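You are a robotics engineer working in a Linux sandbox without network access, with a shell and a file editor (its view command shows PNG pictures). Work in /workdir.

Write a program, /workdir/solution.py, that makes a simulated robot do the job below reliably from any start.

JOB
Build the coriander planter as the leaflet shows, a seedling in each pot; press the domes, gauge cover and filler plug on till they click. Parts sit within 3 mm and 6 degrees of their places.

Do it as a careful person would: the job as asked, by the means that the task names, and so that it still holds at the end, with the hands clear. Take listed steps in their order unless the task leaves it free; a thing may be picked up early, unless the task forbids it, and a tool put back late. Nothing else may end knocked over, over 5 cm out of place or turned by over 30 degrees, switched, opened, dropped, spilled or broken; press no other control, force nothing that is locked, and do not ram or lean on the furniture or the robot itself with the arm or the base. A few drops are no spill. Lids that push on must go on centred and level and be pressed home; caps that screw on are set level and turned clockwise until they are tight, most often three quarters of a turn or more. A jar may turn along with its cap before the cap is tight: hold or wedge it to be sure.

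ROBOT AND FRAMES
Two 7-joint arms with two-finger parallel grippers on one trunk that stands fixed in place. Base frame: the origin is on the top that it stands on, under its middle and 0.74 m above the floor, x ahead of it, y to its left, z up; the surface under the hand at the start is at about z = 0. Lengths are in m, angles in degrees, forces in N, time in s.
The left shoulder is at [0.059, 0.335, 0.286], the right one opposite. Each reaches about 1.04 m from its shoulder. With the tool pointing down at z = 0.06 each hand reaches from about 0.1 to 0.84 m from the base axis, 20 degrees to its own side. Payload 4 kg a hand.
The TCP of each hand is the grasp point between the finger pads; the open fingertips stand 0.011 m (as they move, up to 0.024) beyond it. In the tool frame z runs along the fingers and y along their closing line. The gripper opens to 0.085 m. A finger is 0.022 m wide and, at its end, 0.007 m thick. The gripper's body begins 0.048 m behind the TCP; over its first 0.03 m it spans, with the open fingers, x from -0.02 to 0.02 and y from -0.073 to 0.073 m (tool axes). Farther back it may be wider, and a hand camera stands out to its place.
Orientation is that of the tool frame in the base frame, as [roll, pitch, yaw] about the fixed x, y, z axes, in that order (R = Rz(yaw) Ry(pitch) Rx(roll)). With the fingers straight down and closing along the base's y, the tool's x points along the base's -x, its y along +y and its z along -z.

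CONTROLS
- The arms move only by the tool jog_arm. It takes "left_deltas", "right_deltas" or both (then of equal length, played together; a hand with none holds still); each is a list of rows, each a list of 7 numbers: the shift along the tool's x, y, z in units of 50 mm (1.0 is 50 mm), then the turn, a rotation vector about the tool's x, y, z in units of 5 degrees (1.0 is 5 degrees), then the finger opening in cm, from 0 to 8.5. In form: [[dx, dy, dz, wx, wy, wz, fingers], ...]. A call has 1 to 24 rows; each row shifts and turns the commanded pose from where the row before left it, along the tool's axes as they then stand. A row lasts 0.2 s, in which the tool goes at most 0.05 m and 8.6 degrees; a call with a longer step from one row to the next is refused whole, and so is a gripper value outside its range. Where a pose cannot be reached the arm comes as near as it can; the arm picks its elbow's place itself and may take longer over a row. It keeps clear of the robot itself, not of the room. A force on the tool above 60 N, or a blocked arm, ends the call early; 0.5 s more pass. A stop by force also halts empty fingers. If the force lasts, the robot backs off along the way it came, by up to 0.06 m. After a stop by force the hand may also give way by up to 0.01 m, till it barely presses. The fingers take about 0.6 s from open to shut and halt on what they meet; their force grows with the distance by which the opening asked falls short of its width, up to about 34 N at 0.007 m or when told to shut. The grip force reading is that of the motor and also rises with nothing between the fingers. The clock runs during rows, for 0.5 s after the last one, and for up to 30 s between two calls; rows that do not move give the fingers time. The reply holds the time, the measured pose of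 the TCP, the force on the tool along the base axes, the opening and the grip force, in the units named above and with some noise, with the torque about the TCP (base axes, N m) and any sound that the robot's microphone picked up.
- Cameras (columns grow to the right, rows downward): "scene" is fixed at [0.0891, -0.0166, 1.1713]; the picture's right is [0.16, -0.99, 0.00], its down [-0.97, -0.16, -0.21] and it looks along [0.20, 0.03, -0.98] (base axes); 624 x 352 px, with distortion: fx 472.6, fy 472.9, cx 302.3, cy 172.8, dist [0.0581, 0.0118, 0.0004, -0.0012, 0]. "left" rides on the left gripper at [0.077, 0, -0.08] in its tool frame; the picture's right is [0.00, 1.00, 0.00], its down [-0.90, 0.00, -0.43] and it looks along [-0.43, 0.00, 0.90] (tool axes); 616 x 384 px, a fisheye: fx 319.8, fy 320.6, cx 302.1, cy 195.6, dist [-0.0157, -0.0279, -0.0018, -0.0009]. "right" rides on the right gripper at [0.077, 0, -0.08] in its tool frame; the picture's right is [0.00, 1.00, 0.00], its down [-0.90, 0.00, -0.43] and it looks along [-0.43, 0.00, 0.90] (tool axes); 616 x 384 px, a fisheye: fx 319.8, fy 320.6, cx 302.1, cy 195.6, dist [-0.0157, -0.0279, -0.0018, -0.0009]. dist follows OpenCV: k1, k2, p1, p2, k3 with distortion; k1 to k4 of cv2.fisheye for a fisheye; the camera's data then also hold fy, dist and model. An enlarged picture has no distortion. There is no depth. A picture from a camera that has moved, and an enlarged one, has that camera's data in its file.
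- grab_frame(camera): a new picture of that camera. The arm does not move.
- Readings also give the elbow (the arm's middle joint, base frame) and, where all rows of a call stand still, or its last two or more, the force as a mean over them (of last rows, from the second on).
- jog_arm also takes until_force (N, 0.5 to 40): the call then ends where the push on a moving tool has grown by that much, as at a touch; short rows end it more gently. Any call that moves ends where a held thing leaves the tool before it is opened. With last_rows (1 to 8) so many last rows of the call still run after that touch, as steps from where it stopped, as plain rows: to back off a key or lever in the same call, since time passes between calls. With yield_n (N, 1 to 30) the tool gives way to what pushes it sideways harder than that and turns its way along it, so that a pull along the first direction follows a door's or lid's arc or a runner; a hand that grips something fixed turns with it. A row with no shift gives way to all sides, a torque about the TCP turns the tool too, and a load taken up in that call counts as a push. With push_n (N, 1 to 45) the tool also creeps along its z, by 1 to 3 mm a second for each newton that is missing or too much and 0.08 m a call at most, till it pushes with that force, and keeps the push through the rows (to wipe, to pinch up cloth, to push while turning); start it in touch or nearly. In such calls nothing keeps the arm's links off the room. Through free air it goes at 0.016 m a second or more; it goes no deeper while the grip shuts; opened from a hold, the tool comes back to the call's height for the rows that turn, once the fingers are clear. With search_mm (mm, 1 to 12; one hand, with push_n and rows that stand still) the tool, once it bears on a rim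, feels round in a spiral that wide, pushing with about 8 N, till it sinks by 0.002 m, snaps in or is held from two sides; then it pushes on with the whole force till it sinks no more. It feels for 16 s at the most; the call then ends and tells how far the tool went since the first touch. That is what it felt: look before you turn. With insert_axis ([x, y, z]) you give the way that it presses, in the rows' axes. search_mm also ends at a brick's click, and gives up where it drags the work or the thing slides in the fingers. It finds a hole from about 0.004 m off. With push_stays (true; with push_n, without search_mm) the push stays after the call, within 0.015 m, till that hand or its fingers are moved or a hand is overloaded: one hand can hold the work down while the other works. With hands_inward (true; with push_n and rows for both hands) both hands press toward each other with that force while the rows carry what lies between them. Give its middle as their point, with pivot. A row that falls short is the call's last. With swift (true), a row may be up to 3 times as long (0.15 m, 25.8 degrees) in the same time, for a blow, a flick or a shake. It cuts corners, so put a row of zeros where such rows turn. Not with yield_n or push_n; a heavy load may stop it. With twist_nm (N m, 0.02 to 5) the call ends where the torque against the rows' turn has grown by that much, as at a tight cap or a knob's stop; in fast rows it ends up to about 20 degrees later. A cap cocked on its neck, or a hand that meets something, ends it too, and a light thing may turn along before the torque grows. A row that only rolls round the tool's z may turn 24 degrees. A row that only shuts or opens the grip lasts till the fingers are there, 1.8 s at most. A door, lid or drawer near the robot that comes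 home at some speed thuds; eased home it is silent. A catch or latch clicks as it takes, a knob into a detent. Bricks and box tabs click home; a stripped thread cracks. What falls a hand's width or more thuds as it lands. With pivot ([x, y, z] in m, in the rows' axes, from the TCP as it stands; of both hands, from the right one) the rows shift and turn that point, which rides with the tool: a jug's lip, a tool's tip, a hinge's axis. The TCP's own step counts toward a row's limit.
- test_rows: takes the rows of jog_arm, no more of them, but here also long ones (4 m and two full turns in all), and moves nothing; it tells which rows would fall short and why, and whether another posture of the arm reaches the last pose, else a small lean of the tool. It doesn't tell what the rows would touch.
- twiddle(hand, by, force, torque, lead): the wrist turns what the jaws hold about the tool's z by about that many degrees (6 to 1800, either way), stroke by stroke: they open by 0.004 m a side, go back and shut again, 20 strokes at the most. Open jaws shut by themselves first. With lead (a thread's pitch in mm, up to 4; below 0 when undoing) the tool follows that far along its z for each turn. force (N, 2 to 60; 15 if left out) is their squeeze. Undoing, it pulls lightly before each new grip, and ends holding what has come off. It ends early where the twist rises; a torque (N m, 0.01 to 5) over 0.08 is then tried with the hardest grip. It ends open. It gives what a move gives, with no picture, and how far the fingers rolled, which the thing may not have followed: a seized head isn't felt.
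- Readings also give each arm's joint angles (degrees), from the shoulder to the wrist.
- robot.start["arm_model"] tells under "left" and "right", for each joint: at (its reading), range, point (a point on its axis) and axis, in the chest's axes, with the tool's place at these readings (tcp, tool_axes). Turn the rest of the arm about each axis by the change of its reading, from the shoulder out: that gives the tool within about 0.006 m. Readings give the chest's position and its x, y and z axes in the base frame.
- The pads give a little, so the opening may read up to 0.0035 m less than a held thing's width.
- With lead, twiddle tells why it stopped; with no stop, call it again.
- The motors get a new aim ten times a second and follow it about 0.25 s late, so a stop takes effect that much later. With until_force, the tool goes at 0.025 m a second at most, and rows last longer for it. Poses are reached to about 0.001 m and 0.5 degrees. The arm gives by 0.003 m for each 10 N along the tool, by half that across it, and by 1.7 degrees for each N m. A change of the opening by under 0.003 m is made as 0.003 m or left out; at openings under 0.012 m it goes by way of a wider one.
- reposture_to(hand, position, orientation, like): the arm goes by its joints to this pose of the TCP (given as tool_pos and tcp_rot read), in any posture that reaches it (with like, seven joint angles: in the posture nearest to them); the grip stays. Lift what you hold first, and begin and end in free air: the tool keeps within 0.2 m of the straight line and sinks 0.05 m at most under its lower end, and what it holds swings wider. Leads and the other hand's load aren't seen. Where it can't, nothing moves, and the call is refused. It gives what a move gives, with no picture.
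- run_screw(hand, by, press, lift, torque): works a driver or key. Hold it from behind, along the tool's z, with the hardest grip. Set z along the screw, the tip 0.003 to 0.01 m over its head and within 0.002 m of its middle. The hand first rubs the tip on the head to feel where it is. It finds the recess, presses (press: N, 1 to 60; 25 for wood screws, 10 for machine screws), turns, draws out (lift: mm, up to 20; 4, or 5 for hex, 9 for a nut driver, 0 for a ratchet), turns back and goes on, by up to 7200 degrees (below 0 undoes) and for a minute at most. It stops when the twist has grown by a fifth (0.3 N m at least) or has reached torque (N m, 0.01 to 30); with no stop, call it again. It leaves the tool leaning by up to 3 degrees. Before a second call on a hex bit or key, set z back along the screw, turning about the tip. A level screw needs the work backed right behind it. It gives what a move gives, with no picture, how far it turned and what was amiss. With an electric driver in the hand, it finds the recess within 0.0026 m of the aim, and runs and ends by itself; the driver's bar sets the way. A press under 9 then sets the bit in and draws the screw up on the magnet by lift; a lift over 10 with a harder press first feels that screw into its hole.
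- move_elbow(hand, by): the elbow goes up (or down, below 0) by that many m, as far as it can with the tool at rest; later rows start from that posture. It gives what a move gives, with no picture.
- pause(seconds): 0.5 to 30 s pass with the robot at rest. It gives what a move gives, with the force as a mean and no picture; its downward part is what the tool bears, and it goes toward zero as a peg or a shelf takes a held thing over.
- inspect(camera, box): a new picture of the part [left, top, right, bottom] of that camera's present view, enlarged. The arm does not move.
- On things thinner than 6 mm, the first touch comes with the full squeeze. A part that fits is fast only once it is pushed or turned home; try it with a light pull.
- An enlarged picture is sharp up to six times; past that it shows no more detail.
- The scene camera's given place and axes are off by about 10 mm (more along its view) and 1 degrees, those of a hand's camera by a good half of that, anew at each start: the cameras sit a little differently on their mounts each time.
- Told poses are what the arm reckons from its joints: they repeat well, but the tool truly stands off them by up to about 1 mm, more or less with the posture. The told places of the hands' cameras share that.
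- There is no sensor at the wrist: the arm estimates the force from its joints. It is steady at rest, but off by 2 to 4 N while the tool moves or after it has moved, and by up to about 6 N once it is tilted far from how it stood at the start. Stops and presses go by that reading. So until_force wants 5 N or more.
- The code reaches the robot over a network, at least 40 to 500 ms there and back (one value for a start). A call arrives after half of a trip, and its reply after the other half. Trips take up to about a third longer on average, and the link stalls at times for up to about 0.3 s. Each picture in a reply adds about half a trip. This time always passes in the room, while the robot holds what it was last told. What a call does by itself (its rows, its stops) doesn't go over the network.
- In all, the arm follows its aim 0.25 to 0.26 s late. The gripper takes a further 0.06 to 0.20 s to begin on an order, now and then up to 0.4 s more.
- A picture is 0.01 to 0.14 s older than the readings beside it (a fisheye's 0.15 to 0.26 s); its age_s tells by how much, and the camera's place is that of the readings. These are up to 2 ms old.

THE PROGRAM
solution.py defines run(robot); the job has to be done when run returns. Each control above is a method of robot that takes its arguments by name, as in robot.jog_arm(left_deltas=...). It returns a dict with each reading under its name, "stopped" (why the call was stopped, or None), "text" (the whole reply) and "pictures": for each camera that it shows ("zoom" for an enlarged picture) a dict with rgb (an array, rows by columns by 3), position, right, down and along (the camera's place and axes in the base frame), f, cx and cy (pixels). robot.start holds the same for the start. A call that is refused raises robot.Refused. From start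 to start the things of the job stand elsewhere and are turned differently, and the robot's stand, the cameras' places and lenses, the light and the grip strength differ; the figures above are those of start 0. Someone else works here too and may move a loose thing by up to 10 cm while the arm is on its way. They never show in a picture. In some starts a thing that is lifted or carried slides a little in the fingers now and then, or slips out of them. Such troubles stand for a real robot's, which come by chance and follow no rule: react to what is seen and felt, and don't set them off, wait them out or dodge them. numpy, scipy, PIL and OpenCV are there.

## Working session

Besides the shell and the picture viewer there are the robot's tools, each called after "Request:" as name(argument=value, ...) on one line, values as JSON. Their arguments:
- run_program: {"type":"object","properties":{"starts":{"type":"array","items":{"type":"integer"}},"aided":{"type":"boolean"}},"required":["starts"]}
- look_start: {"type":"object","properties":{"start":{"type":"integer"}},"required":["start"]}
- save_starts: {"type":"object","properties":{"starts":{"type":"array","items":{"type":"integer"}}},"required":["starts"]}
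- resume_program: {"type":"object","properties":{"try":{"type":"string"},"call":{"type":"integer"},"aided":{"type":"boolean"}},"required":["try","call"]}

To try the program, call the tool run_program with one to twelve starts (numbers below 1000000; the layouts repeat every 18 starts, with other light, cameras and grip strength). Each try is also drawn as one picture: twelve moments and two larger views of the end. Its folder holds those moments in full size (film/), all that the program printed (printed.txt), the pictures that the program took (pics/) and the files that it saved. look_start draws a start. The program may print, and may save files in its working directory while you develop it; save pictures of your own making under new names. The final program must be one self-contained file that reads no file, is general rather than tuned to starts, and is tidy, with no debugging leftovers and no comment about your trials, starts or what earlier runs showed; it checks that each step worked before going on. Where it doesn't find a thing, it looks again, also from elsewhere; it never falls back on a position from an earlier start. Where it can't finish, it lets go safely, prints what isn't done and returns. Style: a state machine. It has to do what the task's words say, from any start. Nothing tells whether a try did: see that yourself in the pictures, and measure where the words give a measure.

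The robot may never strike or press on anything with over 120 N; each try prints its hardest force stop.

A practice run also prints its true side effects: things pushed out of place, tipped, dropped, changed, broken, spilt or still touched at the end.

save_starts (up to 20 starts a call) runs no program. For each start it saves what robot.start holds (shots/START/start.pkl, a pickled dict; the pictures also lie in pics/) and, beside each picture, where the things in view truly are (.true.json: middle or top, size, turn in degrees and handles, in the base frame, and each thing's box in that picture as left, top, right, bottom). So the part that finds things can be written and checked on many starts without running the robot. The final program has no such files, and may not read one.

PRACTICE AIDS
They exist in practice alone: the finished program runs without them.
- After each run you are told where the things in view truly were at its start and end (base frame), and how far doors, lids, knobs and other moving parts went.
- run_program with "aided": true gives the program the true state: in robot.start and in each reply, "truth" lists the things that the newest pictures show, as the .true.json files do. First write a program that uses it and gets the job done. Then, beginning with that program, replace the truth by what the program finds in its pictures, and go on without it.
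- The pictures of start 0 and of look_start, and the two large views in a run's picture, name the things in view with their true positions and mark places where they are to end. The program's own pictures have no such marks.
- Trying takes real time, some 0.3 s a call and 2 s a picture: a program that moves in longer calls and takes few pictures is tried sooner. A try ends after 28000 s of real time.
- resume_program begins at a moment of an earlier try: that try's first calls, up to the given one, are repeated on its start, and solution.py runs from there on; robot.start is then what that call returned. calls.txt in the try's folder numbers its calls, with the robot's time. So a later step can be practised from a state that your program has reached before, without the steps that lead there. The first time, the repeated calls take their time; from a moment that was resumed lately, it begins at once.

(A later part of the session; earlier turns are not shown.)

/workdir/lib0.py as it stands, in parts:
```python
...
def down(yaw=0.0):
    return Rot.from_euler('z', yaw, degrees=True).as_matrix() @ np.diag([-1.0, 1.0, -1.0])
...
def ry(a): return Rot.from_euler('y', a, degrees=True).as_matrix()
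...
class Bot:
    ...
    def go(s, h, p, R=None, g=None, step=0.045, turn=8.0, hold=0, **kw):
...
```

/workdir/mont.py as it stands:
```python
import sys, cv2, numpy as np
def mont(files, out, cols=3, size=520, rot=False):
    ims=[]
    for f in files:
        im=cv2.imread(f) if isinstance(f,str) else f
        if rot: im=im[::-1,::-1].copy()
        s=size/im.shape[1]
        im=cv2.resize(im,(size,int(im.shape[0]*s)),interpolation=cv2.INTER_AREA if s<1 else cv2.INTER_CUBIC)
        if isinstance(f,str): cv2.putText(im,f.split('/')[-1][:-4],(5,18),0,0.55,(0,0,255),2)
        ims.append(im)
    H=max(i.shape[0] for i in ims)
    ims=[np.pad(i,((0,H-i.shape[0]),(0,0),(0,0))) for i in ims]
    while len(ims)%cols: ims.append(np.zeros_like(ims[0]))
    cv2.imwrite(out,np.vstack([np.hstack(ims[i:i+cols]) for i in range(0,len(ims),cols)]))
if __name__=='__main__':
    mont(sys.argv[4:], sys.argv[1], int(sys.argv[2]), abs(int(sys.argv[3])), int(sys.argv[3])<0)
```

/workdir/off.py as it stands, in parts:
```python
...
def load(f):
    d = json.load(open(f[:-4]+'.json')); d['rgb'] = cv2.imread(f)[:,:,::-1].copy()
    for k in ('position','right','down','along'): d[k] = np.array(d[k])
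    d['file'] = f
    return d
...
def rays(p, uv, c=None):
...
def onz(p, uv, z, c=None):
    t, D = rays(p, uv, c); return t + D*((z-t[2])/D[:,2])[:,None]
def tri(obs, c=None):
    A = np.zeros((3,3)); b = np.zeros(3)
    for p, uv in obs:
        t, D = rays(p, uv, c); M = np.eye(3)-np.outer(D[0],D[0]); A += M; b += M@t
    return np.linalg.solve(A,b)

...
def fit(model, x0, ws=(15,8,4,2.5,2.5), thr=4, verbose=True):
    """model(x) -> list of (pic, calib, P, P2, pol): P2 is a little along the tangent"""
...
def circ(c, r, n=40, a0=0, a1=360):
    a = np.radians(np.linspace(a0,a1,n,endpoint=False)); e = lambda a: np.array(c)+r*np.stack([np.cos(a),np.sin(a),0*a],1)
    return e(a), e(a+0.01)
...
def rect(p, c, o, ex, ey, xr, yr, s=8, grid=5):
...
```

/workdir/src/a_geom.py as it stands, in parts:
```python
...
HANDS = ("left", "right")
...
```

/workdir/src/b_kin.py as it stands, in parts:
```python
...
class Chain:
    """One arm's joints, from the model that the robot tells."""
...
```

View /workdir/tmp/a.png

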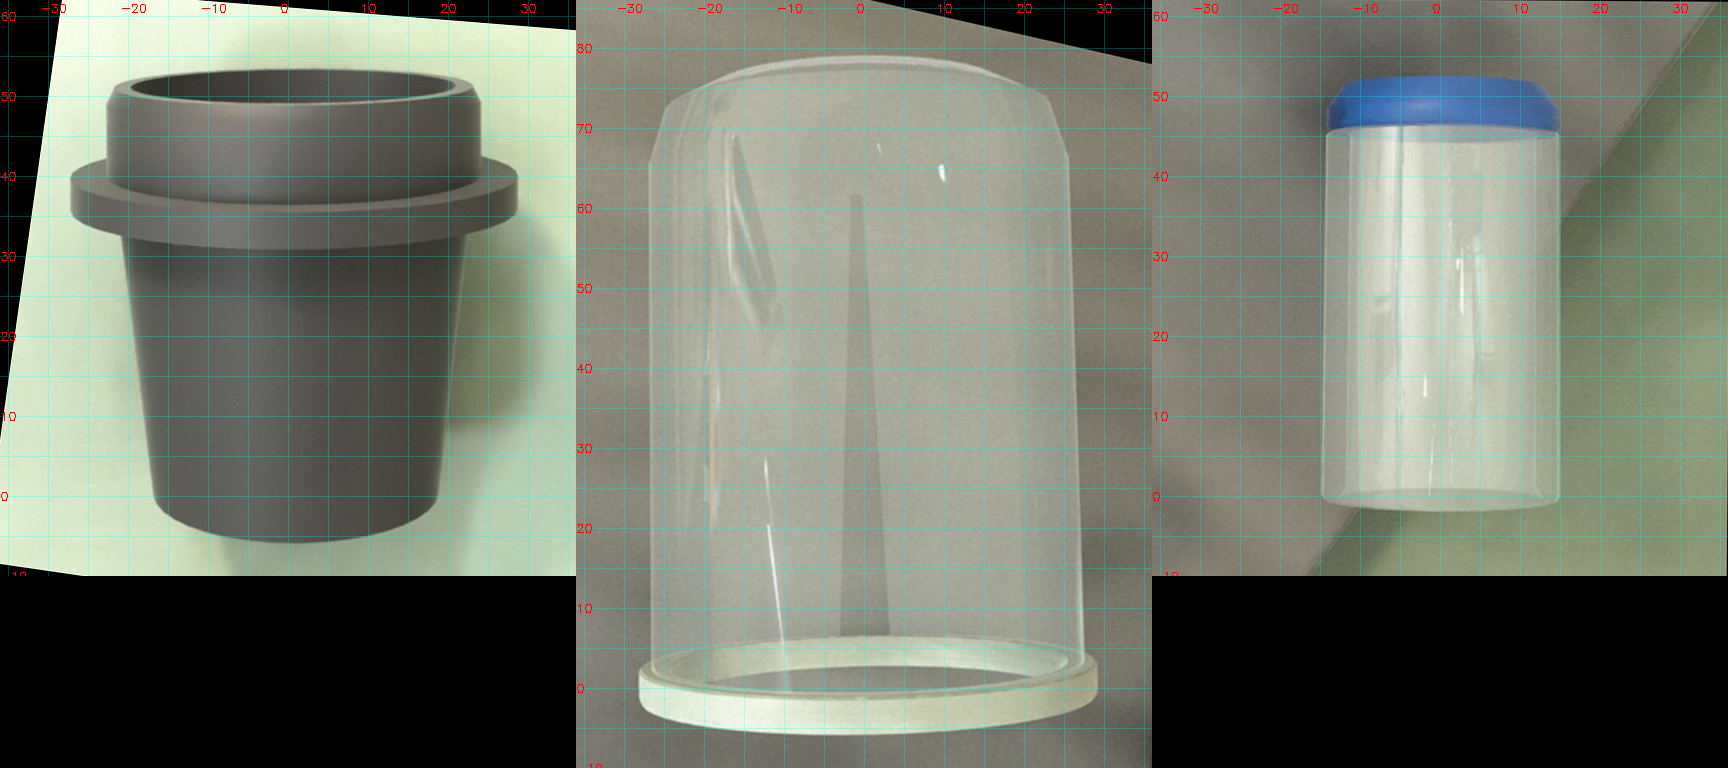

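View /workdir/tmp/b.png

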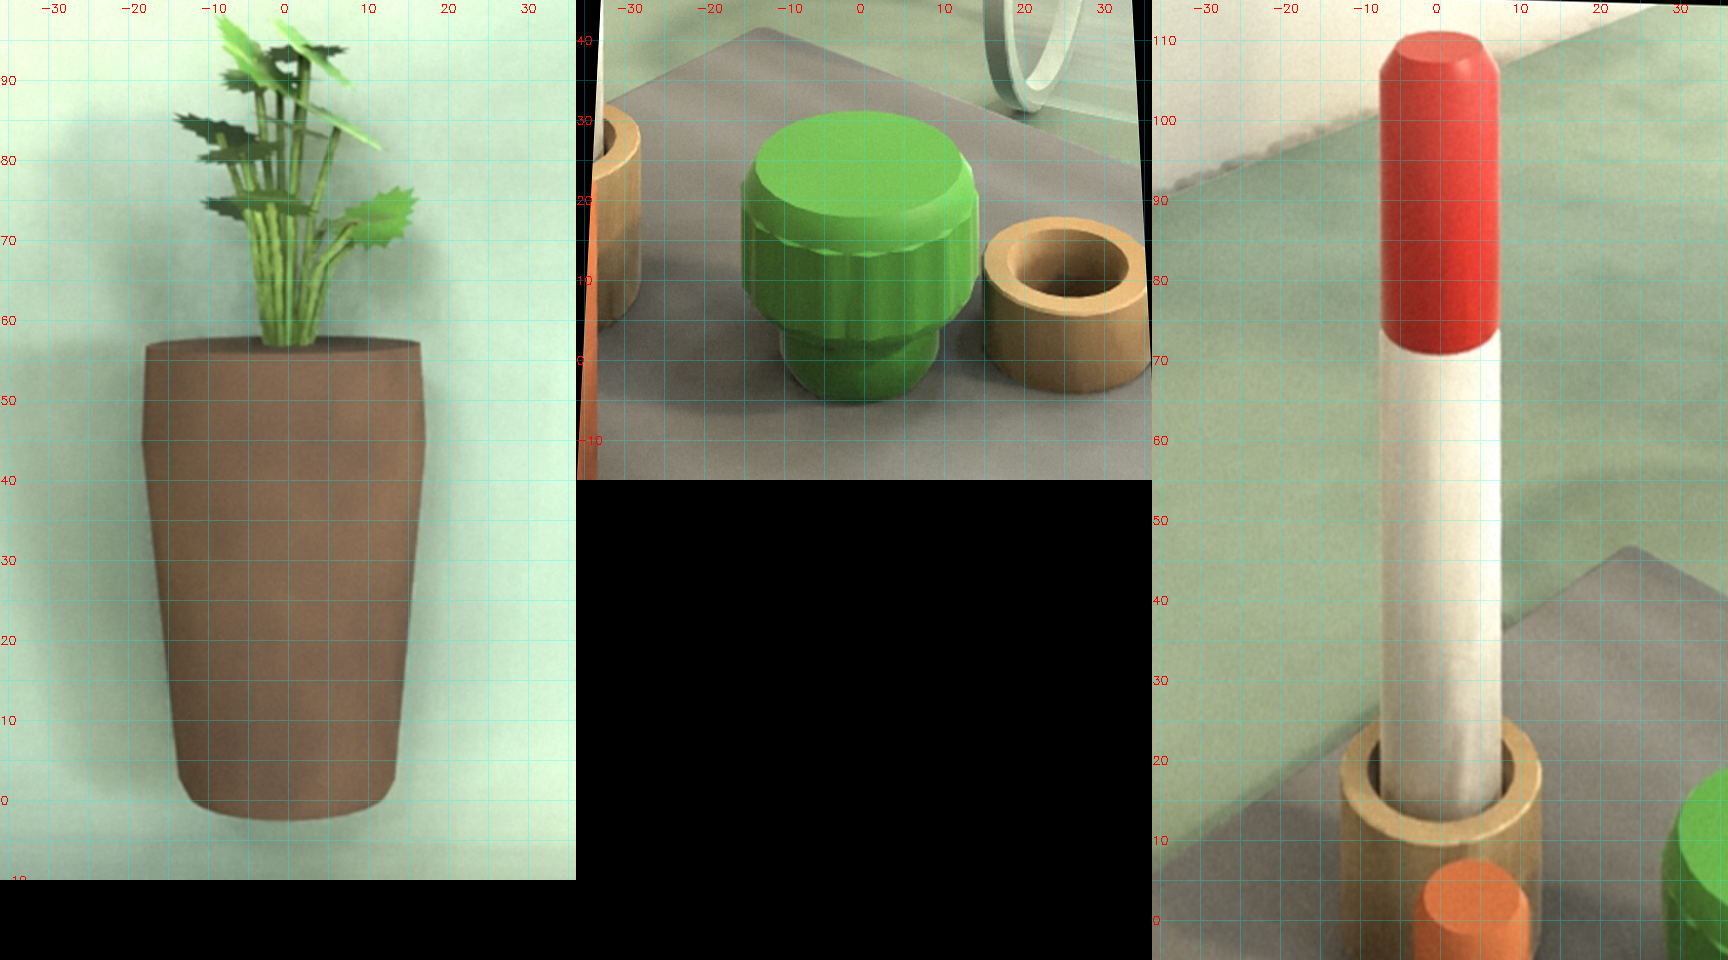

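View /workdir/tmp/c.png

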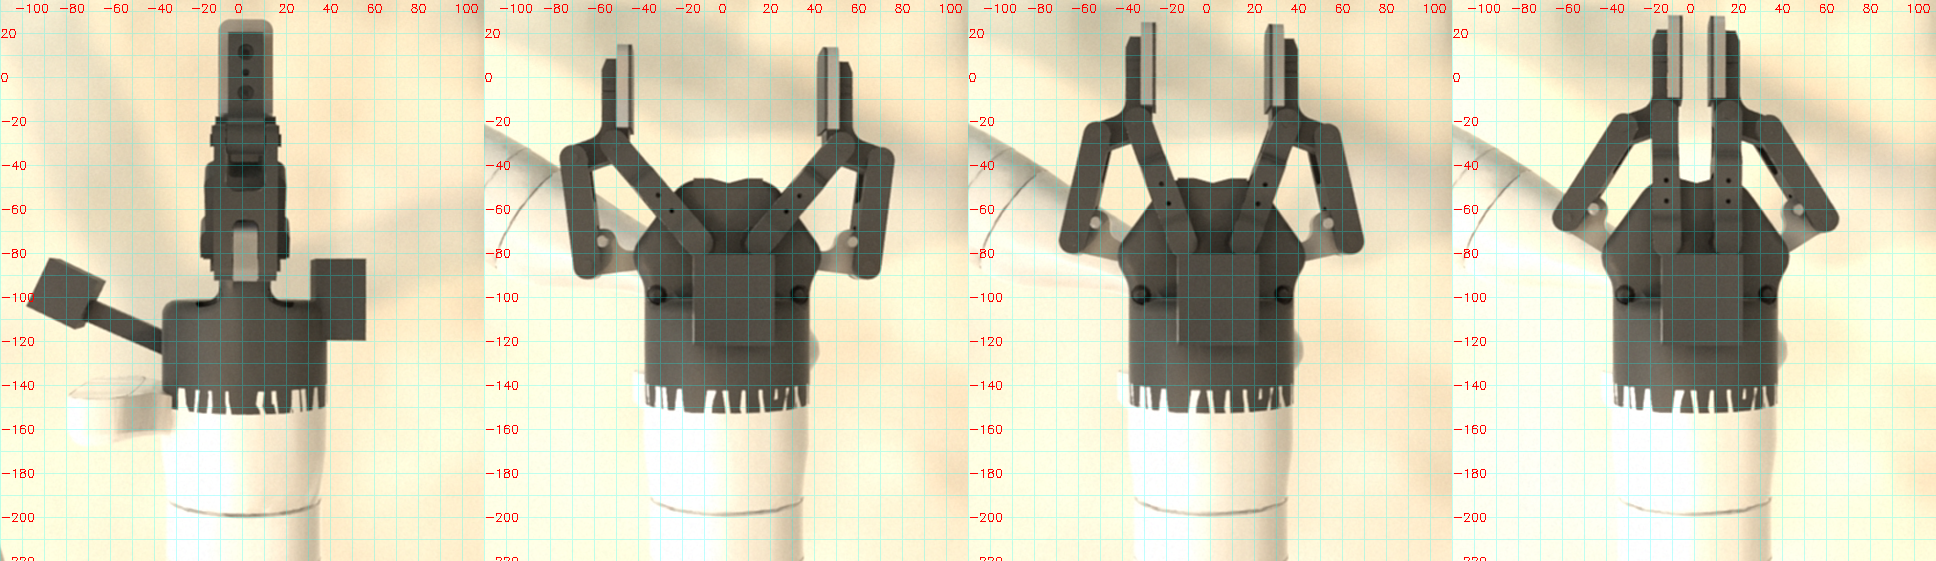

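```bash
cd /workdir; cat > m2.py <<'EOF'
from off import *
import pickle
from mont import mont
C=pickle.load(open('cal5.pkl','rb')); L,R=C['left'],C['right']
g=lambda n: load(f'runs/006_start5/pics/{n:03d}_zoom.png')
h=lambda n: load(f'runs/005_start5/pics/{n:03d}_zoom.png')
k=616/390
for obs in ([(21,(188,105)),(23,(186,92)),(26,(286,197)),(28,(290,190))],[(21,(190,255)),(23,(190,241)),(26,(142,199)),(28,(142,191))],[(21,(139,49)),(23,(122,48)),(26,(336,150)),(28,(351,165))],[(21,(231,337)),(23,(225,313)),(26,(54,242)),(28,(64,247))]):
    print(tri([(g(n),np.array(u)*k) for n,u in obs],L))
pics=[g(21),g(23),g(26),g(28),h(4),h(8),h(15),h(19),h(22),h(26)]
def mk():
    def model(x):
        cx,cy,yaw,z,ro,ri,u0,du=x
        Rm=Rot.from_euler('z',yaw).as_matrix(); t=np.array([cx,cy,0])
        parts=[circ((-0.126+0.066*i,0,z),r,24) for i in range(4) for r in (ro,ri)]
        P=np.vstack([a for a,b in parts])@Rm.T+t; P2=np.vstack([b for a,b in parts])@Rm.T+t
        return [(p,L,P,P2,0) for p in pics[:8]]
    return model
m=mk(); x=fit(m,[0.295,0.015,-np.pi/2,0.028,0.0105,0.0075,0,0],ws=(3,2,2,1.5)); print(x, np.degrees(x[2]))
cx,cy=x[:2]
ims=[rect(g(21),L,(cx,cy,0.084),(0,-1,0),(1,0,0),(-185,185),(-70,70),5,5),rect(h(26),L,(0.455,0.015,0.0244),(0,-1,0),(1,0,0),(-185,185),(-70,70),5,5),
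 rect(g(28),L,(cx-0.054,cy,0.0),(0,-1,0),(0,0,1),(-185,185),(0,100),5,5), rect(h(15),L,(0.455+0.040,0.015,0.0),(0,-1,0),(0,0,1),(-185,185),(0,60),5,5)]
cv2.imwrite('tmp/a.png',np.vstack(ims))
EOF
python3 m2.py
```

```text
[0.29063135 0.14195563 0.0263043 ]
[ 0.29199127 -0.0574073   0.02531988]
[0.23720285 0.18353178 0.07997864]
[ 0.34490576 -0.15630766  0.07891454]
3 1472 1.103873871643649
2 1499 0.7860297205011291
2 1529 0.7318468548433075
1.5 1536 0.6758392856955067
[ 0.29152751  0.01489311 -1.57046097  0.02952919  0.00887043  0.00881933
  0.          0.        ] -89.98078545515685
```

View /workdir/tmp/a.png

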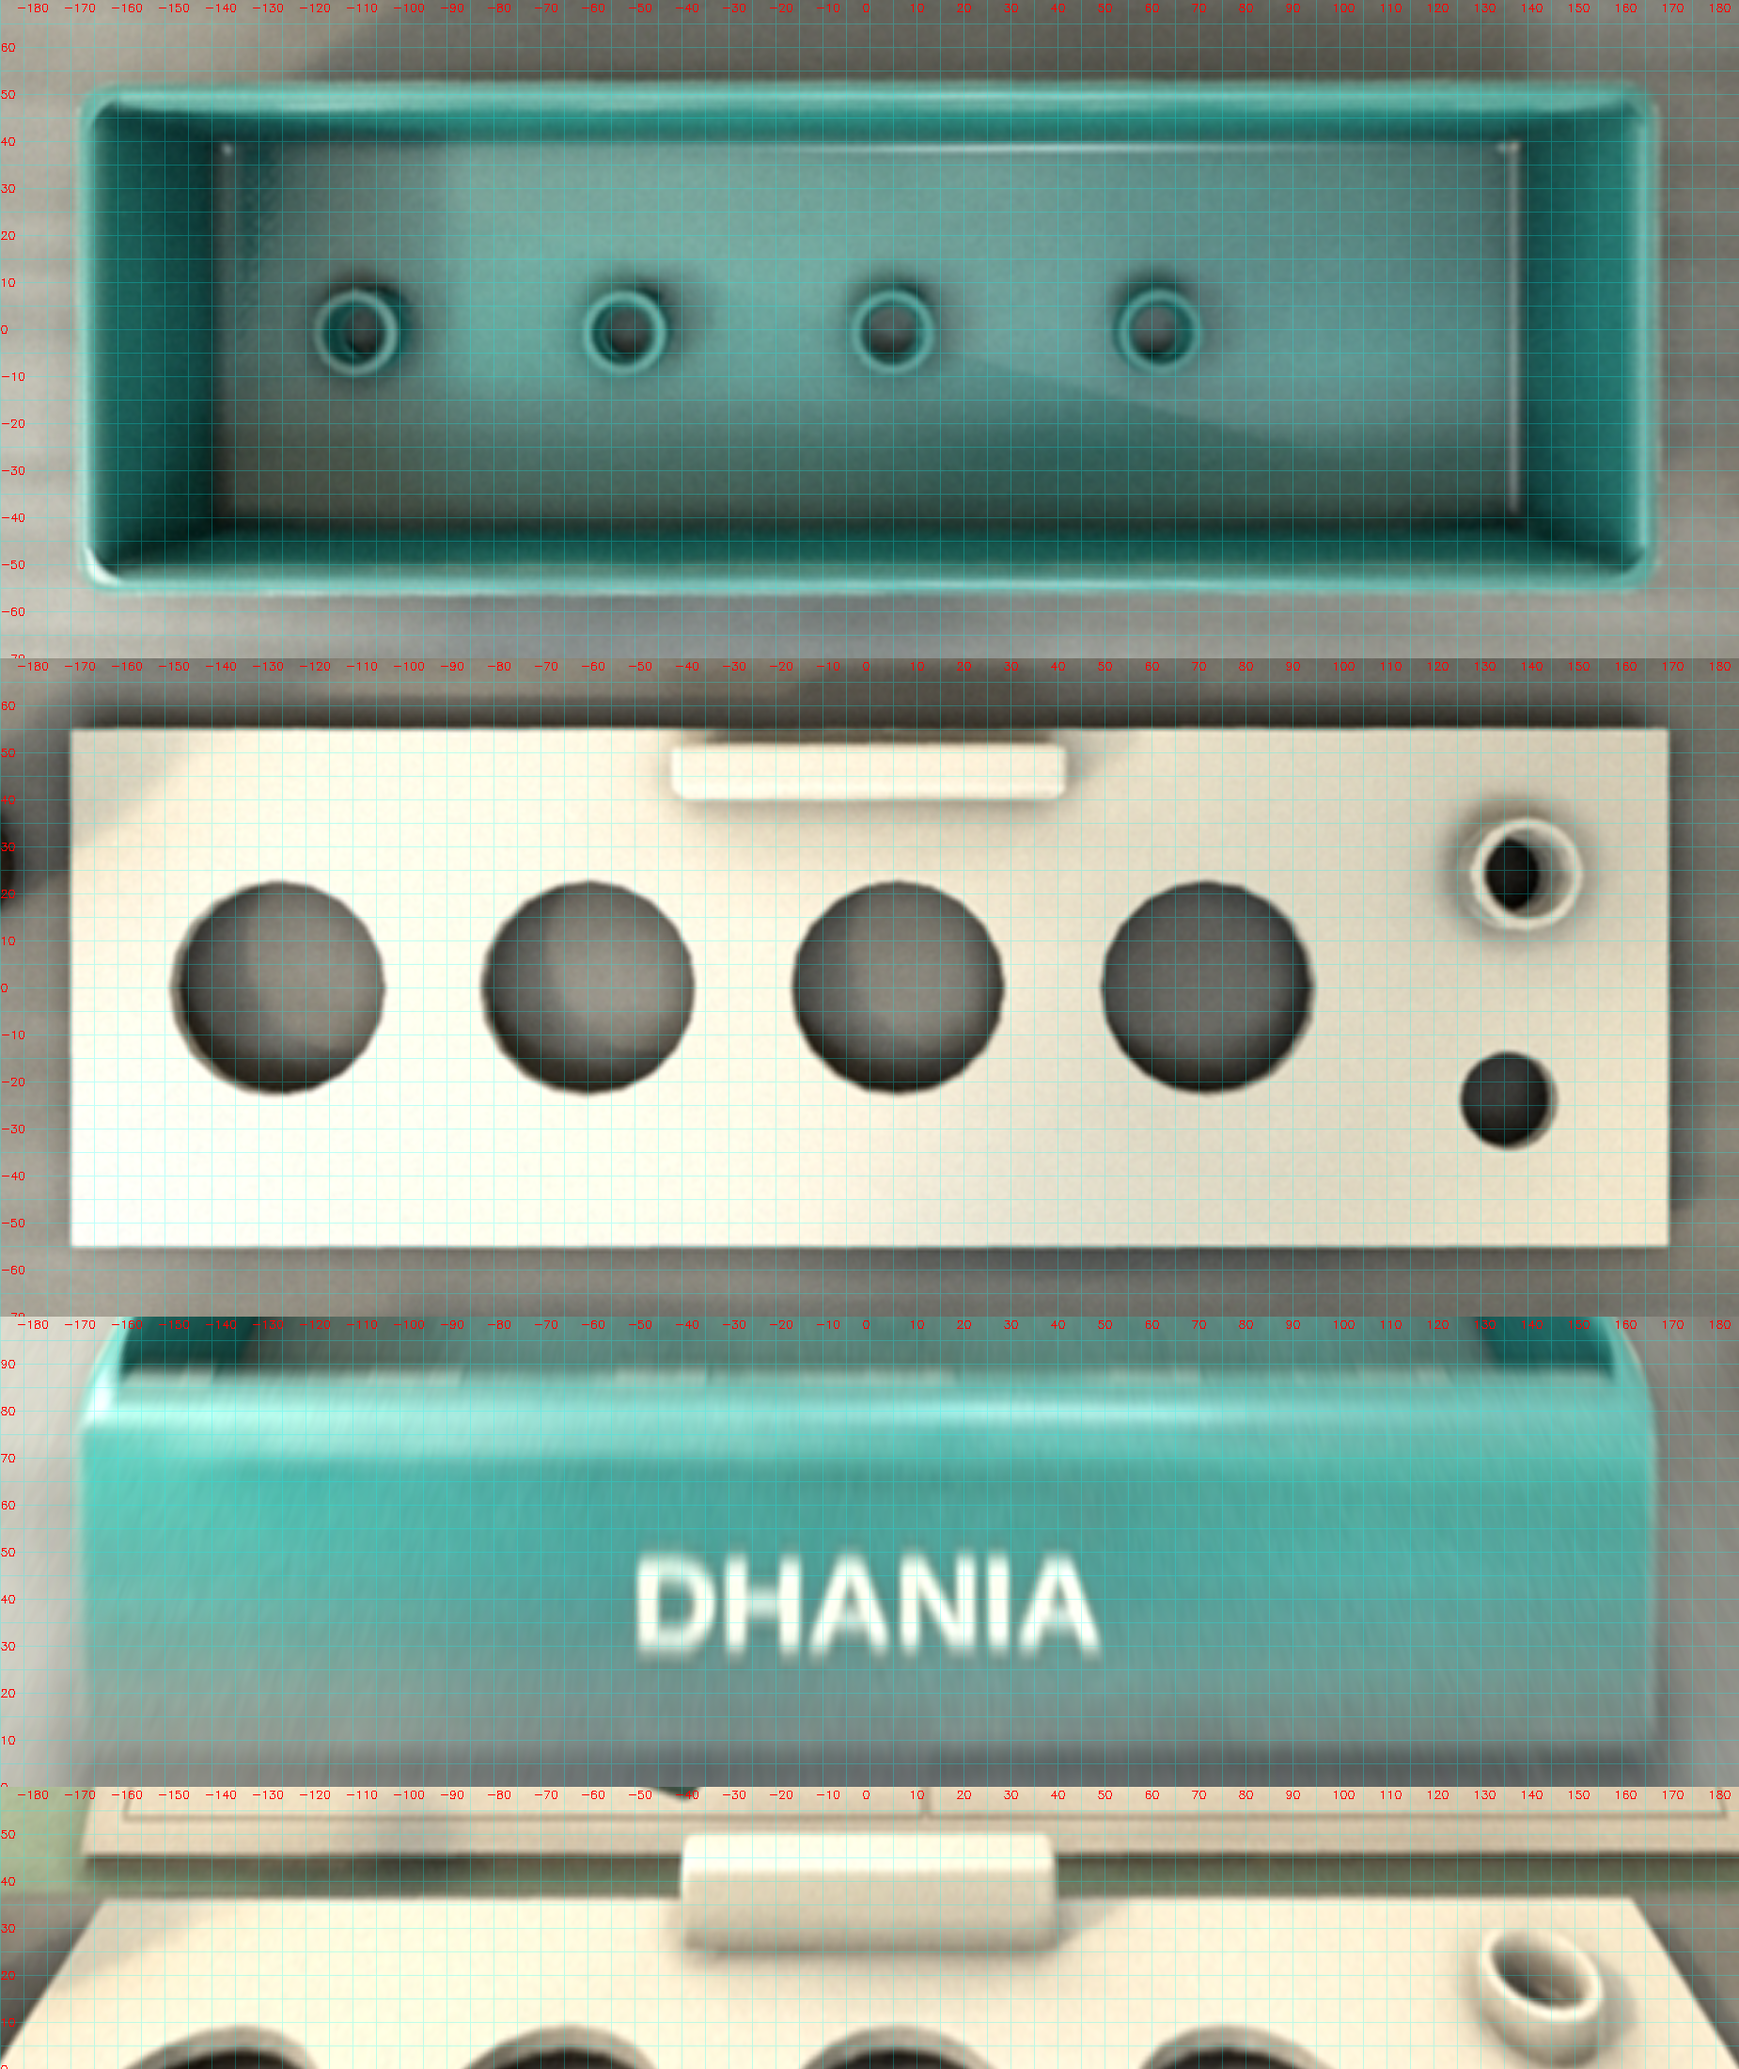

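```bash
cd /workdir; cat > m3.py <<'EOF'
from off import *
import pickle
from mont import mont
C=pickle.load(open('cal5.pkl','rb')); L,R=C['left'],C['right']
p=load('runs/004_start5/pics/026_right.png'); q=load('runs/003_start5/pics/006_left.png'); w=load('runs/004_start5/pics/003_left.png')
a=rect(p,R,(0,0,0.024),(0,-1,0),(1,0,0),(150,650),(100,760),1.3,10)
b=rect(q,L,(0,0,0.012),(0,-1,0),(1,0,0),(-700,650),(100,760),1.3,10)
# leaflet corners from two views
for u,v in (((161,127),None),):pass
cv2.imwrite('tmp/a.png',a); cv2.imwrite('tmp/b.png',np.vstack([b,]))
def sc(s):
    p=pickle.load(open(f'shots/{s}/start.pkl','rb'))['pictures']['scene']; return p
def und(p,uv):
    K=np.array([[p['f'],0,p['cx']],[0,p['fy'],p['cy']],[0,0,1]]); x=cv2.undistortPoints(np.array([[uv]],float)*0.8,K,p['dist'],P=K)[0,0]; return (p,x)
print('plate front', tri([und(sc(s),uv) for s,uv in ((0,(369,340)),(9,(548,283)),(10,(422,267)),(16,(435,230)),(14,(478,270)),(13,(322,208)))]))
print('plate back', tri([und(sc(s),uv) for s,uv in ((9,(645,358)),(10,(492,318)),(16,(510,275)),(14,(545,328)),(13,(265,245)))]))
print('rod foot', tri([und(sc(s),uv) for s,uv in ((9,(580,310)),(10,(452,288)),(16,(468,248)),(14,(508,290)),(13,(298,218)))]))
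print('rod knee', tri([und(sc(s),uv) for s,uv in ((6,(578,105)),(7,(580,88)),(8,(535,92)),(10,(715,105)),(14,(707,85)),(13,(78,22)),(2,(524,62)))]))
print('head', tri([und(sc(s),uv) for s,uv in ((6,(572,47)),(7,(568,22)),(8,(523,37)),(1,(522,350)),(17,(658,250)))]))
mont([cv2.imread('runs/003_start5/pics/006_left.png'),cv2.imread('runs/004_start5/pics/003_left.png')],'tmp/c.png',2,924)
EOF
python3 m3.py
```

```text
plate front [0.06627787 0.00266766 0.09463048]
plate back [-0.11722726 -0.00182201  0.08942977]
rod foot [-0.01519184  0.00762867  0.10872602]
rod knee [-0.16540866  0.02053415  0.72457113]
head [-0.11926931  0.00432635  0.82732613]
```

View /workdir/tmp/b.png

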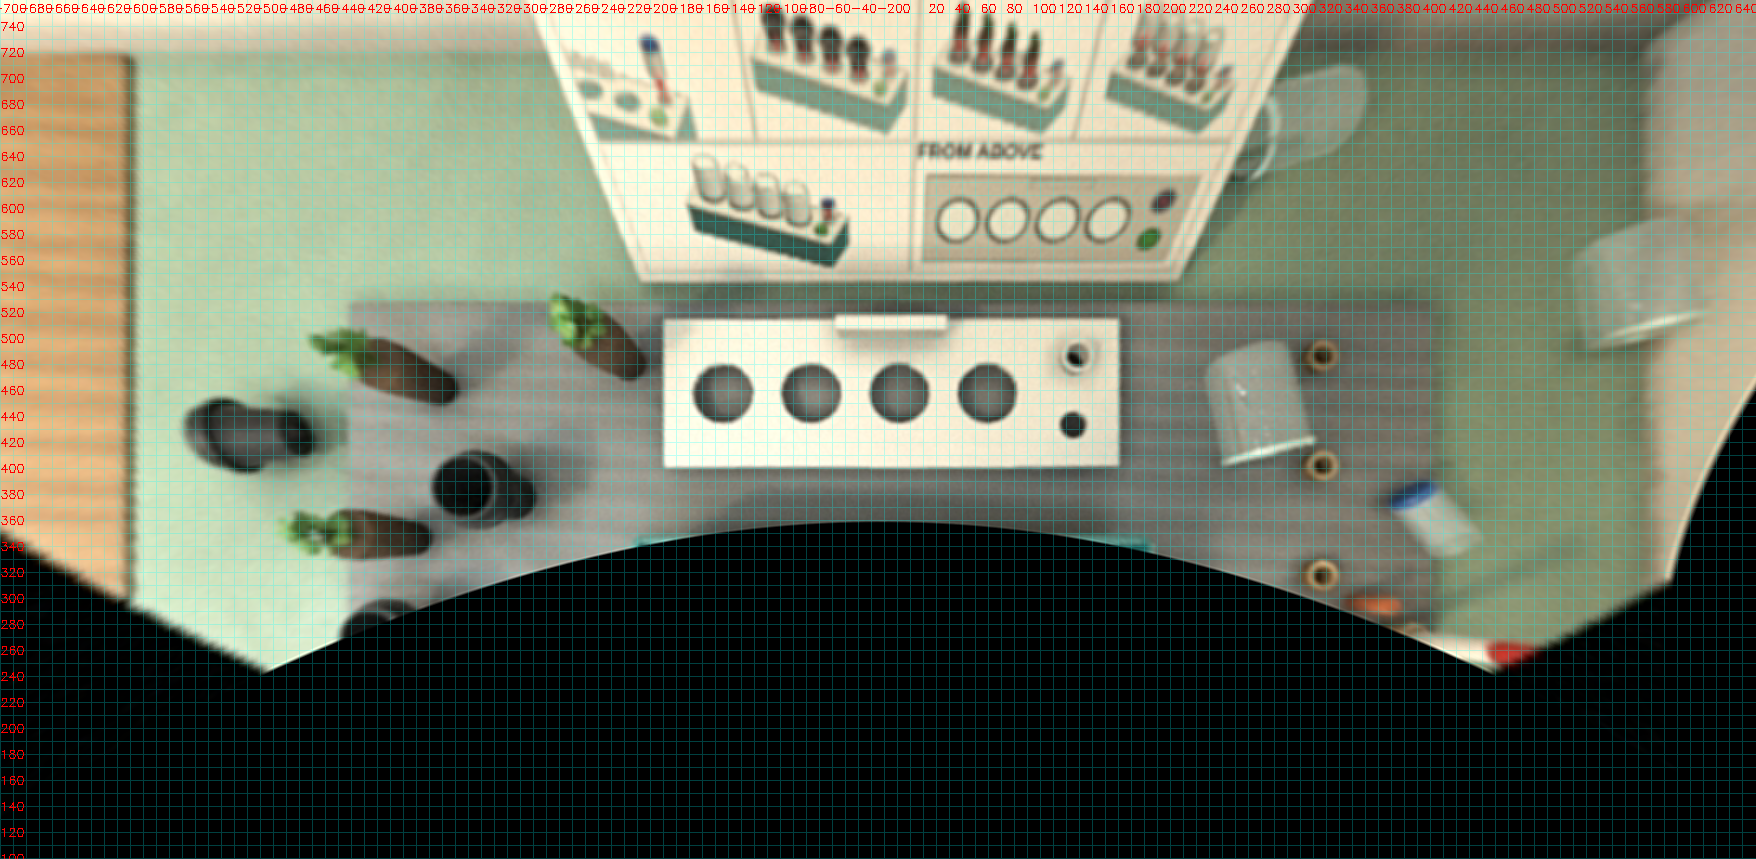

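View /workdir/tmp/a.png

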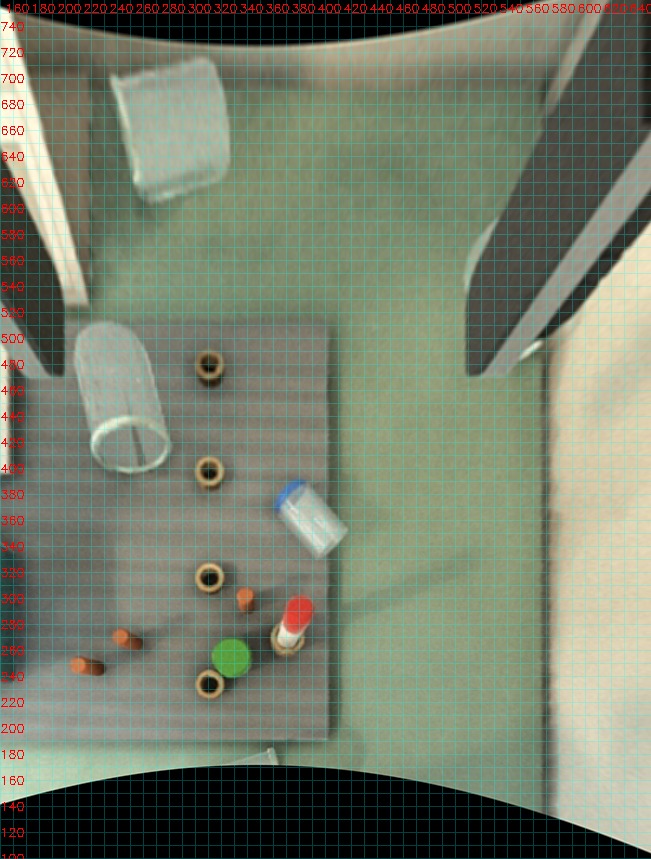

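View /workdir/tmp/c.png

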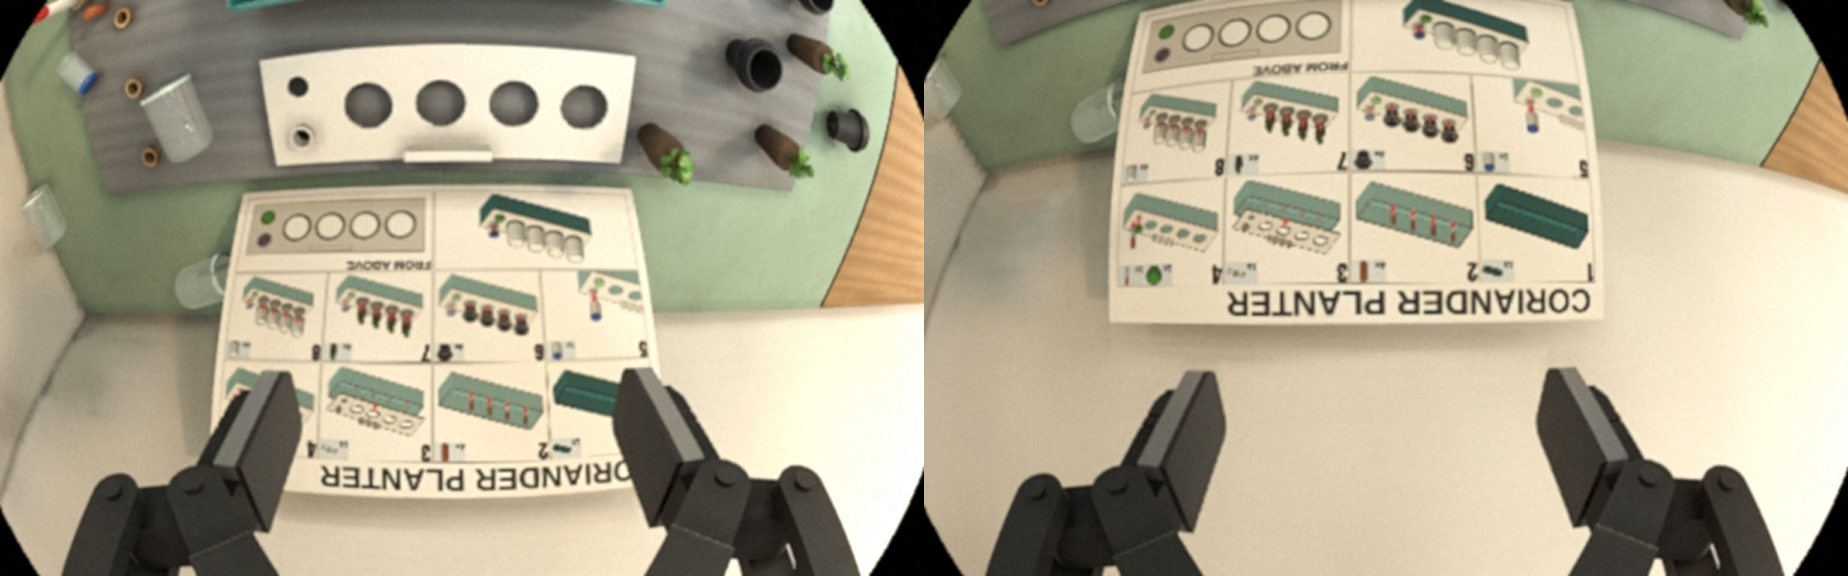

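```bash
cd /workdir; cat > m4.py <<'EOF'
from off import *
import pickle
C=pickle.load(open('cal5.pkl','rb')); L,R=C['left'],C['right']
q=load('runs/003_start5/pics/006_left.png'); w=load('runs/004_start5/pics/003_left.png')
def sc(s): return pickle.load(open(f'shots/{s}/start.pkl','rb'))['pictures']['scene']
print(onz(q,np.array([[244,194],[630,188]])/1.5,0.004,L))
t,D=rays(w,np.array([[1110-924,321],[1604-924,318]])/1.5,L)
for y,d in zip((-0.205,0.225),D): print(t+d*(y-t[1])/d[1])
print(tri([(q,np.array([402,262])/1.5),(w,np.array([1348-924,64])/1.5)],L), tri([(q,np.array([322,468])/1.5),(w,np.array([1230-924,292])/1.5)],L))
print(onz(q,np.array([[80,315],[821,306]])/1.5,0.0,L))
EOF
python3 m4.py
cat > explore1.py <<'EOF'
def probe(b, h, p, R):
    p0, R0 = b.cmd[h]
    up = np.array(p) + [0,0,0.3]
    rows = b.rows(p0, R0, up, R, 6.0, 9, 400) + b.rows(up, R, np.array(p), R, 6.0, 9, 400)
    t = b.r.test_rows(**{h+'_deltas': rows})['text']
    return t
def run(robot):
    b = Bot(robot); ch = {h: Chain(robot.start, h) for h in HANDS}
    b.go('right', [0.25, -0.42, 0.55], down(), hold=1)
    b.go('left', [0.36, 0.15, 0.35], down(), hold=1)
    for yaw in (90, 0):
        for x in (0.16, 0.14, 0.12, 0.10, 0.08):
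            print('post', yaw, x, probe(b, 'left', [x, 0, 0.03], down(yaw)))
    for y in (0.12, 0.10, 0.08): print('post side', y, probe(b, 'left', [0.02, y, 0.03], down(90)))
    for x in (0.22, 0.2, 0.18, 0.16, 0.14):
        print('other base', x, probe(b, 'left', [x, -0.33, 0.03], down(90)))
    for tilt in (20, 30, 45):
      for x in (0.20, 0.17, 0.15, 0.13):
        print('own base', tilt, x, probe(b, 'left', [x, 0.33, 0.03], ry(tilt)@down(90)))
EOF
cat lib0.py src/a_geom.py src/b_kin.py explore1.py > solution.py
```

```text
[[ 0.54995158 -0.20881972  0.004     ]
 [ 0.54743744  0.21037209  0.004     ]]
[ 0.69398785 -0.205       0.26593922]
[0.71969268 0.225      0.25319769]
[0.46557759 0.00216644 0.26238897] [ 0.67472336 -0.09056179  0.25101074]
[[ 7.39100058e-01 -5.97425023e-01  0.00000000e+00]
 [ 7.28061507e-01  6.19221663e-01  5.55111512e-17]]
```

Request:
run_program(starts=[5])

```text
start 5: the program ran to its end; ended at 8 s after 32 calls; force stops 0; side effects: none; picture: runs/007_start5/film.png
truly, at the start (base frame, m): planter deck middle [0.455, 0.015, 0.028], turned -90.0 degrees; clay wick middle [0.268, -0.25, 0.03], turned 36.0 degrees; plant pot middle [0.137, 0.357, 0.023], turned -84.0 degrees; coriander seedling middle [0.128, 0.185, 0.018], turned 91.0 degrees; clay wick middle [0.172, -0.044, 0.006], turned 90.0 degrees; plant pot middle [0.424, 0.491, 0.023], turned -3.0 degrees; coriander seedling middle [0.462, 0.36, 0.059], turned 52.0 degrees; clay wick middle [0.248, -0.22, 0.03], turned -139.0 degrees; plant pot middle [0.379, 0.306, 0.038], turned 160.0 degrees; coriander seedling middle [0.347, 0.38, 0.059], turned 180.0 degrees; clay wick middle [0.297, -0.339, 0.03], turned 75.0 degrees; plant pot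 middle [0.275, 0.369, 0.038], turned 92.0 degrees; coriander seedling middle [0.481, 0.216, 0.059], turned -177.0 degrees; gauge float middle [0.27, -0.37, 0.067], turned -90.0 degrees; plant dome middle [0.443, -0.248, 0.038], turned 103.0 degrees; plant dome middle [0.148, -0.33, 0.026], turned -160.0 degrees
truly, at the end (base frame, m): planter deck middle [0.455, 0.015, 0.028], turned -90.0 degrees; clay wick middle [0.268, -0.25, 0.03], turned 36.0 degrees; plant pot middle [0.137, 0.357, 0.023], turned -84.0 degrees; coriander seedling middle [0.128, 0.185, 0.018], turned 91.0 degrees; clay wick middle [0.172, -0.044, 0.006], turned 90.0 degrees; plant pot middle [0.424, 0.491, 0.023], turned -3.0 degrees; coriander seedling middle [0.462, 0.36, 0.059], turned 52.0 degrees; clay wick middle [0.248, -0.22, 0.03], turned -139.0 degrees; plant pot middle [0.379, 0.306, 0.038], turned 160.0 degrees; coriander seedling middle [0.347, 0.38, 0.059], turned 180.0 degrees; clay wick middle [0.297, -0.339, 0.03], turned 75.0 degrees; plant pot middle [0.275, 0.369, 0.038], turned 92.0 degrees; coriander seedling middle [0.481, 0.216, 0.059], turned -177.0 degrees; gauge float middle [0.27, -0.37, 0.067], turned -90.0 degrees; plant dome middle [0.443, -0.248, 0.038], turned 103.0 degrees; plant dome middle [0.148, -0.33, 0.026], turned -160.0 degrees
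 another posture of the arm reaches the last pose)
other base 0.2 left hand would fall short: row 1, 2 (row 1: joint 4, 6 at its end (1 is at the shoulder); short by 0.034 m and 6.0 degrees; another posture of the arm reaches the last pose)
other base 0.18 left hand would fall short: row 1, 2 (row 1: joint 4, 6 at its end (1 is at the shoulder); short by 0.03 m and 5.0 degrees; no clear posture reaches the last pose from here; it does with the tool turned by [-21.0, 21.0, 0.0] degrees about the base axes)
other base 0.16 left hand would fall short: row 1, 2 (row 1: joint 4, 6 at its end (1 is at the shoulder); short by 0.025 m and 4.0 degrees; no clear posture reaches the last pose from here)
other base 0.14 left hand would fall short: row 1, 2 (row 1: the arm would meet the other arm; short by 0.035 m and 6.0 degrees; no clear posture reaches the last pose from here)
own base 20 0.2 every row is in reach
own base 20 0.17 left hand would fall short: row 2 (row 2: the arm would meet the robot's body; short by 0.159 m and 0.0 degrees; no clear posture reaches the last pose from here; it does with the tool turned by [-10.0, 11.0, 4.0] degrees about the base axes)
own base 20 0.15 left hand would fall short: row 2 (row 2: the arm would meet the robot's body; short by 0.298 m and 0.0 degrees; no clear posture reaches the last pose from here)
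own base 20 0.13 left hand would fall short: row 1, 2 (row 1: the arm would meet the robot's body; short by 0.022 m and 7.0 degrees; no clear posture reaches the last pose from here)
own base 30 0.2 every row is in reach
own base 30 0.17 every row is in reach
own base 30 0.15 left hand would fall short: row 2 (row 2: the arm would meet the robot's body; short by 0.288 m and 0.0 degrees; no clear posture reaches the last pose from here)
own base 30 0.13 left hand would fall short: row 1, 2 (row 1: the arm would meet the robot's body; short by 0.003 m and 1.0 degrees; no clear posture reaches the last pose from here)
own base 45 0.2 every row is in reach
own base 45 0.17 every row is in reach
own base 45 0.15 left hand would fall short: row 2 (row 2: the arm would meet the robot's body; short by 0.266 m and 0.0 degrees; no clear posture reaches the last pose from here; it does with the tool turned by [0.0, 30.0, 0.0] degrees about the base axes)
own base 45 0.13 left hand would fall short: row 1, 2 (row 1: the arm would meet the robot's body; short by 0.008 m and 3.0 degrees; no clear posture reaches the last pose from here)
```

```bash
cd /workdir; sed 's/left hand would fall short: //; s/the arm would meet the robot.s body/BODY/; s/no clear posture reaches the last pose from here/NOPOST/; s/degrees about the base axes//; s/it does with the tool turned by//' runs/007_start5/printed.txt | cut -c1-200
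```

```text
right go [ 0.25 -0.42  0.55] err [ 11.6   3.8 -13.7] 0.0 None [10.5, -10.1, 24.0, 71.8, 4.6, 117.4, -164.6] F [-0.6, 2.2, 1.4] gap 0.0853 []
left go [0.36 0.15 0.35] err [-0.3 -0.2 -0.2] 0.14 None [8.4, 6.5, -25.4, 92.4, 2.9, 81.7, 145.9] F [1.1, 0.9, 0.6] gap 0.0853 []
post 90 0.16 every row is in reach
post 90 0.14 every row is in reach
post 90 0.12 every row is in reach
post 90 0.1 row 2 (row 2: BODY; short by 0.031 m and 0.0 degrees; NOPOST)
post 90 0.08 row 2 (row 2: BODY; short by 0.085 m and 0.0 degrees; NOPOST)
post 0 0.16 every row is in reach
post 0 0.14 every row is in reach
post 0 0.12 every row is in reach
post 0 0.1 row 2 (row 2: BODY; short by 0.03 m and 0.0 degrees; NOPOST;  [-11.0, 11.0, 0.0] )
post 0 0.08 row 2 (row 2: BODY; short by 0.109 m and 0.0 degrees; NOPOST;  [0.0, 15.0, 0.0] )
post side 0.12 row 2 (row 2: joint 4 at its end (1 is at the shoulder); short by 0.039 m and 0.0 degrees; NOPOST;  [0.0, -15.0, 0.0] )
post side 0.1 row 2 (row 2: BODY; short by 0.014 m and 0.0 degrees; NOPOST;  [0.0, 15.0, 0.0] )
post side 0.08 row 2 (row 2: BODY; short by 0.084 m and 0.0 degrees; NOPOST;  [0.0, 15.0, 0.0] )
other base 0.22 row 1, 2 (row 1: joint 4, 6 at its end (1 is at the shoulder); short by 0.039 m and 7.0 degrees; another posture of the arm reaches the last pose)
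other base 0.2 row 1, 2 (row 1: joint 4, 6 at its end (1 is at the shoulder); short by 0.034 m and 6.0 degrees; another posture of the arm reaches the last pose)
other base 0.18 row 1, 2 (row 1: joint 4, 6 at its end (1 is at the shoulder); short by 0.03 m and 5.0 degrees; NOPOST;  [-21.0, 21.0, 0.0] )
other base 0.16 row 1, 2 (row 1: joint 4, 6 at its end (1 is at the shoulder); short by 0.025 m and 4.0 degrees; NOPOST)
other base 0.14 row 1, 2 (row 1: the arm would meet the other arm; short by 0.035 m and 6.0 degrees; NOPOST)
own base 20 0.2 every row is in reach
own base 20 0.17 row 2 (row 2: BODY; short by 0.159 m and 0.0 degrees; NOPOST;  [-10.0, 11.0, 4.0] )
own base 20 0.15 row 2 (row 2: BODY; short by 0.298 m and 0.0 degrees; NOPOST)
own base 20 0.13 row 1, 2 (row 1: BODY; short by 0.022 m and 7.0 degrees; NOPOST)
own base 30 0.2 every row is in reach
own base 30 0.17 every row is in reach
own base 30 0.15 row 2 (row 2: BODY; short by 0.288 m and 0.0 degrees; NOPOST)
own base 30 0.13 row 1, 2 (row 1: BODY; short by 0.003 m and 1.0 degrees; NOPOST)
own base 45 0.2 every row is in reach
own base 45 0.17 every row is in reach
own base 45 0.15 row 2 (row 2: BODY; short by 0.266 m and 0.0 degrees; NOPOST;  [0.0, 30.0, 0.0] )
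own base 45 0.13 row 1, 2 (row 1: BODY; short by 0.008 m and 3.0 degrees; NOPOST)
```

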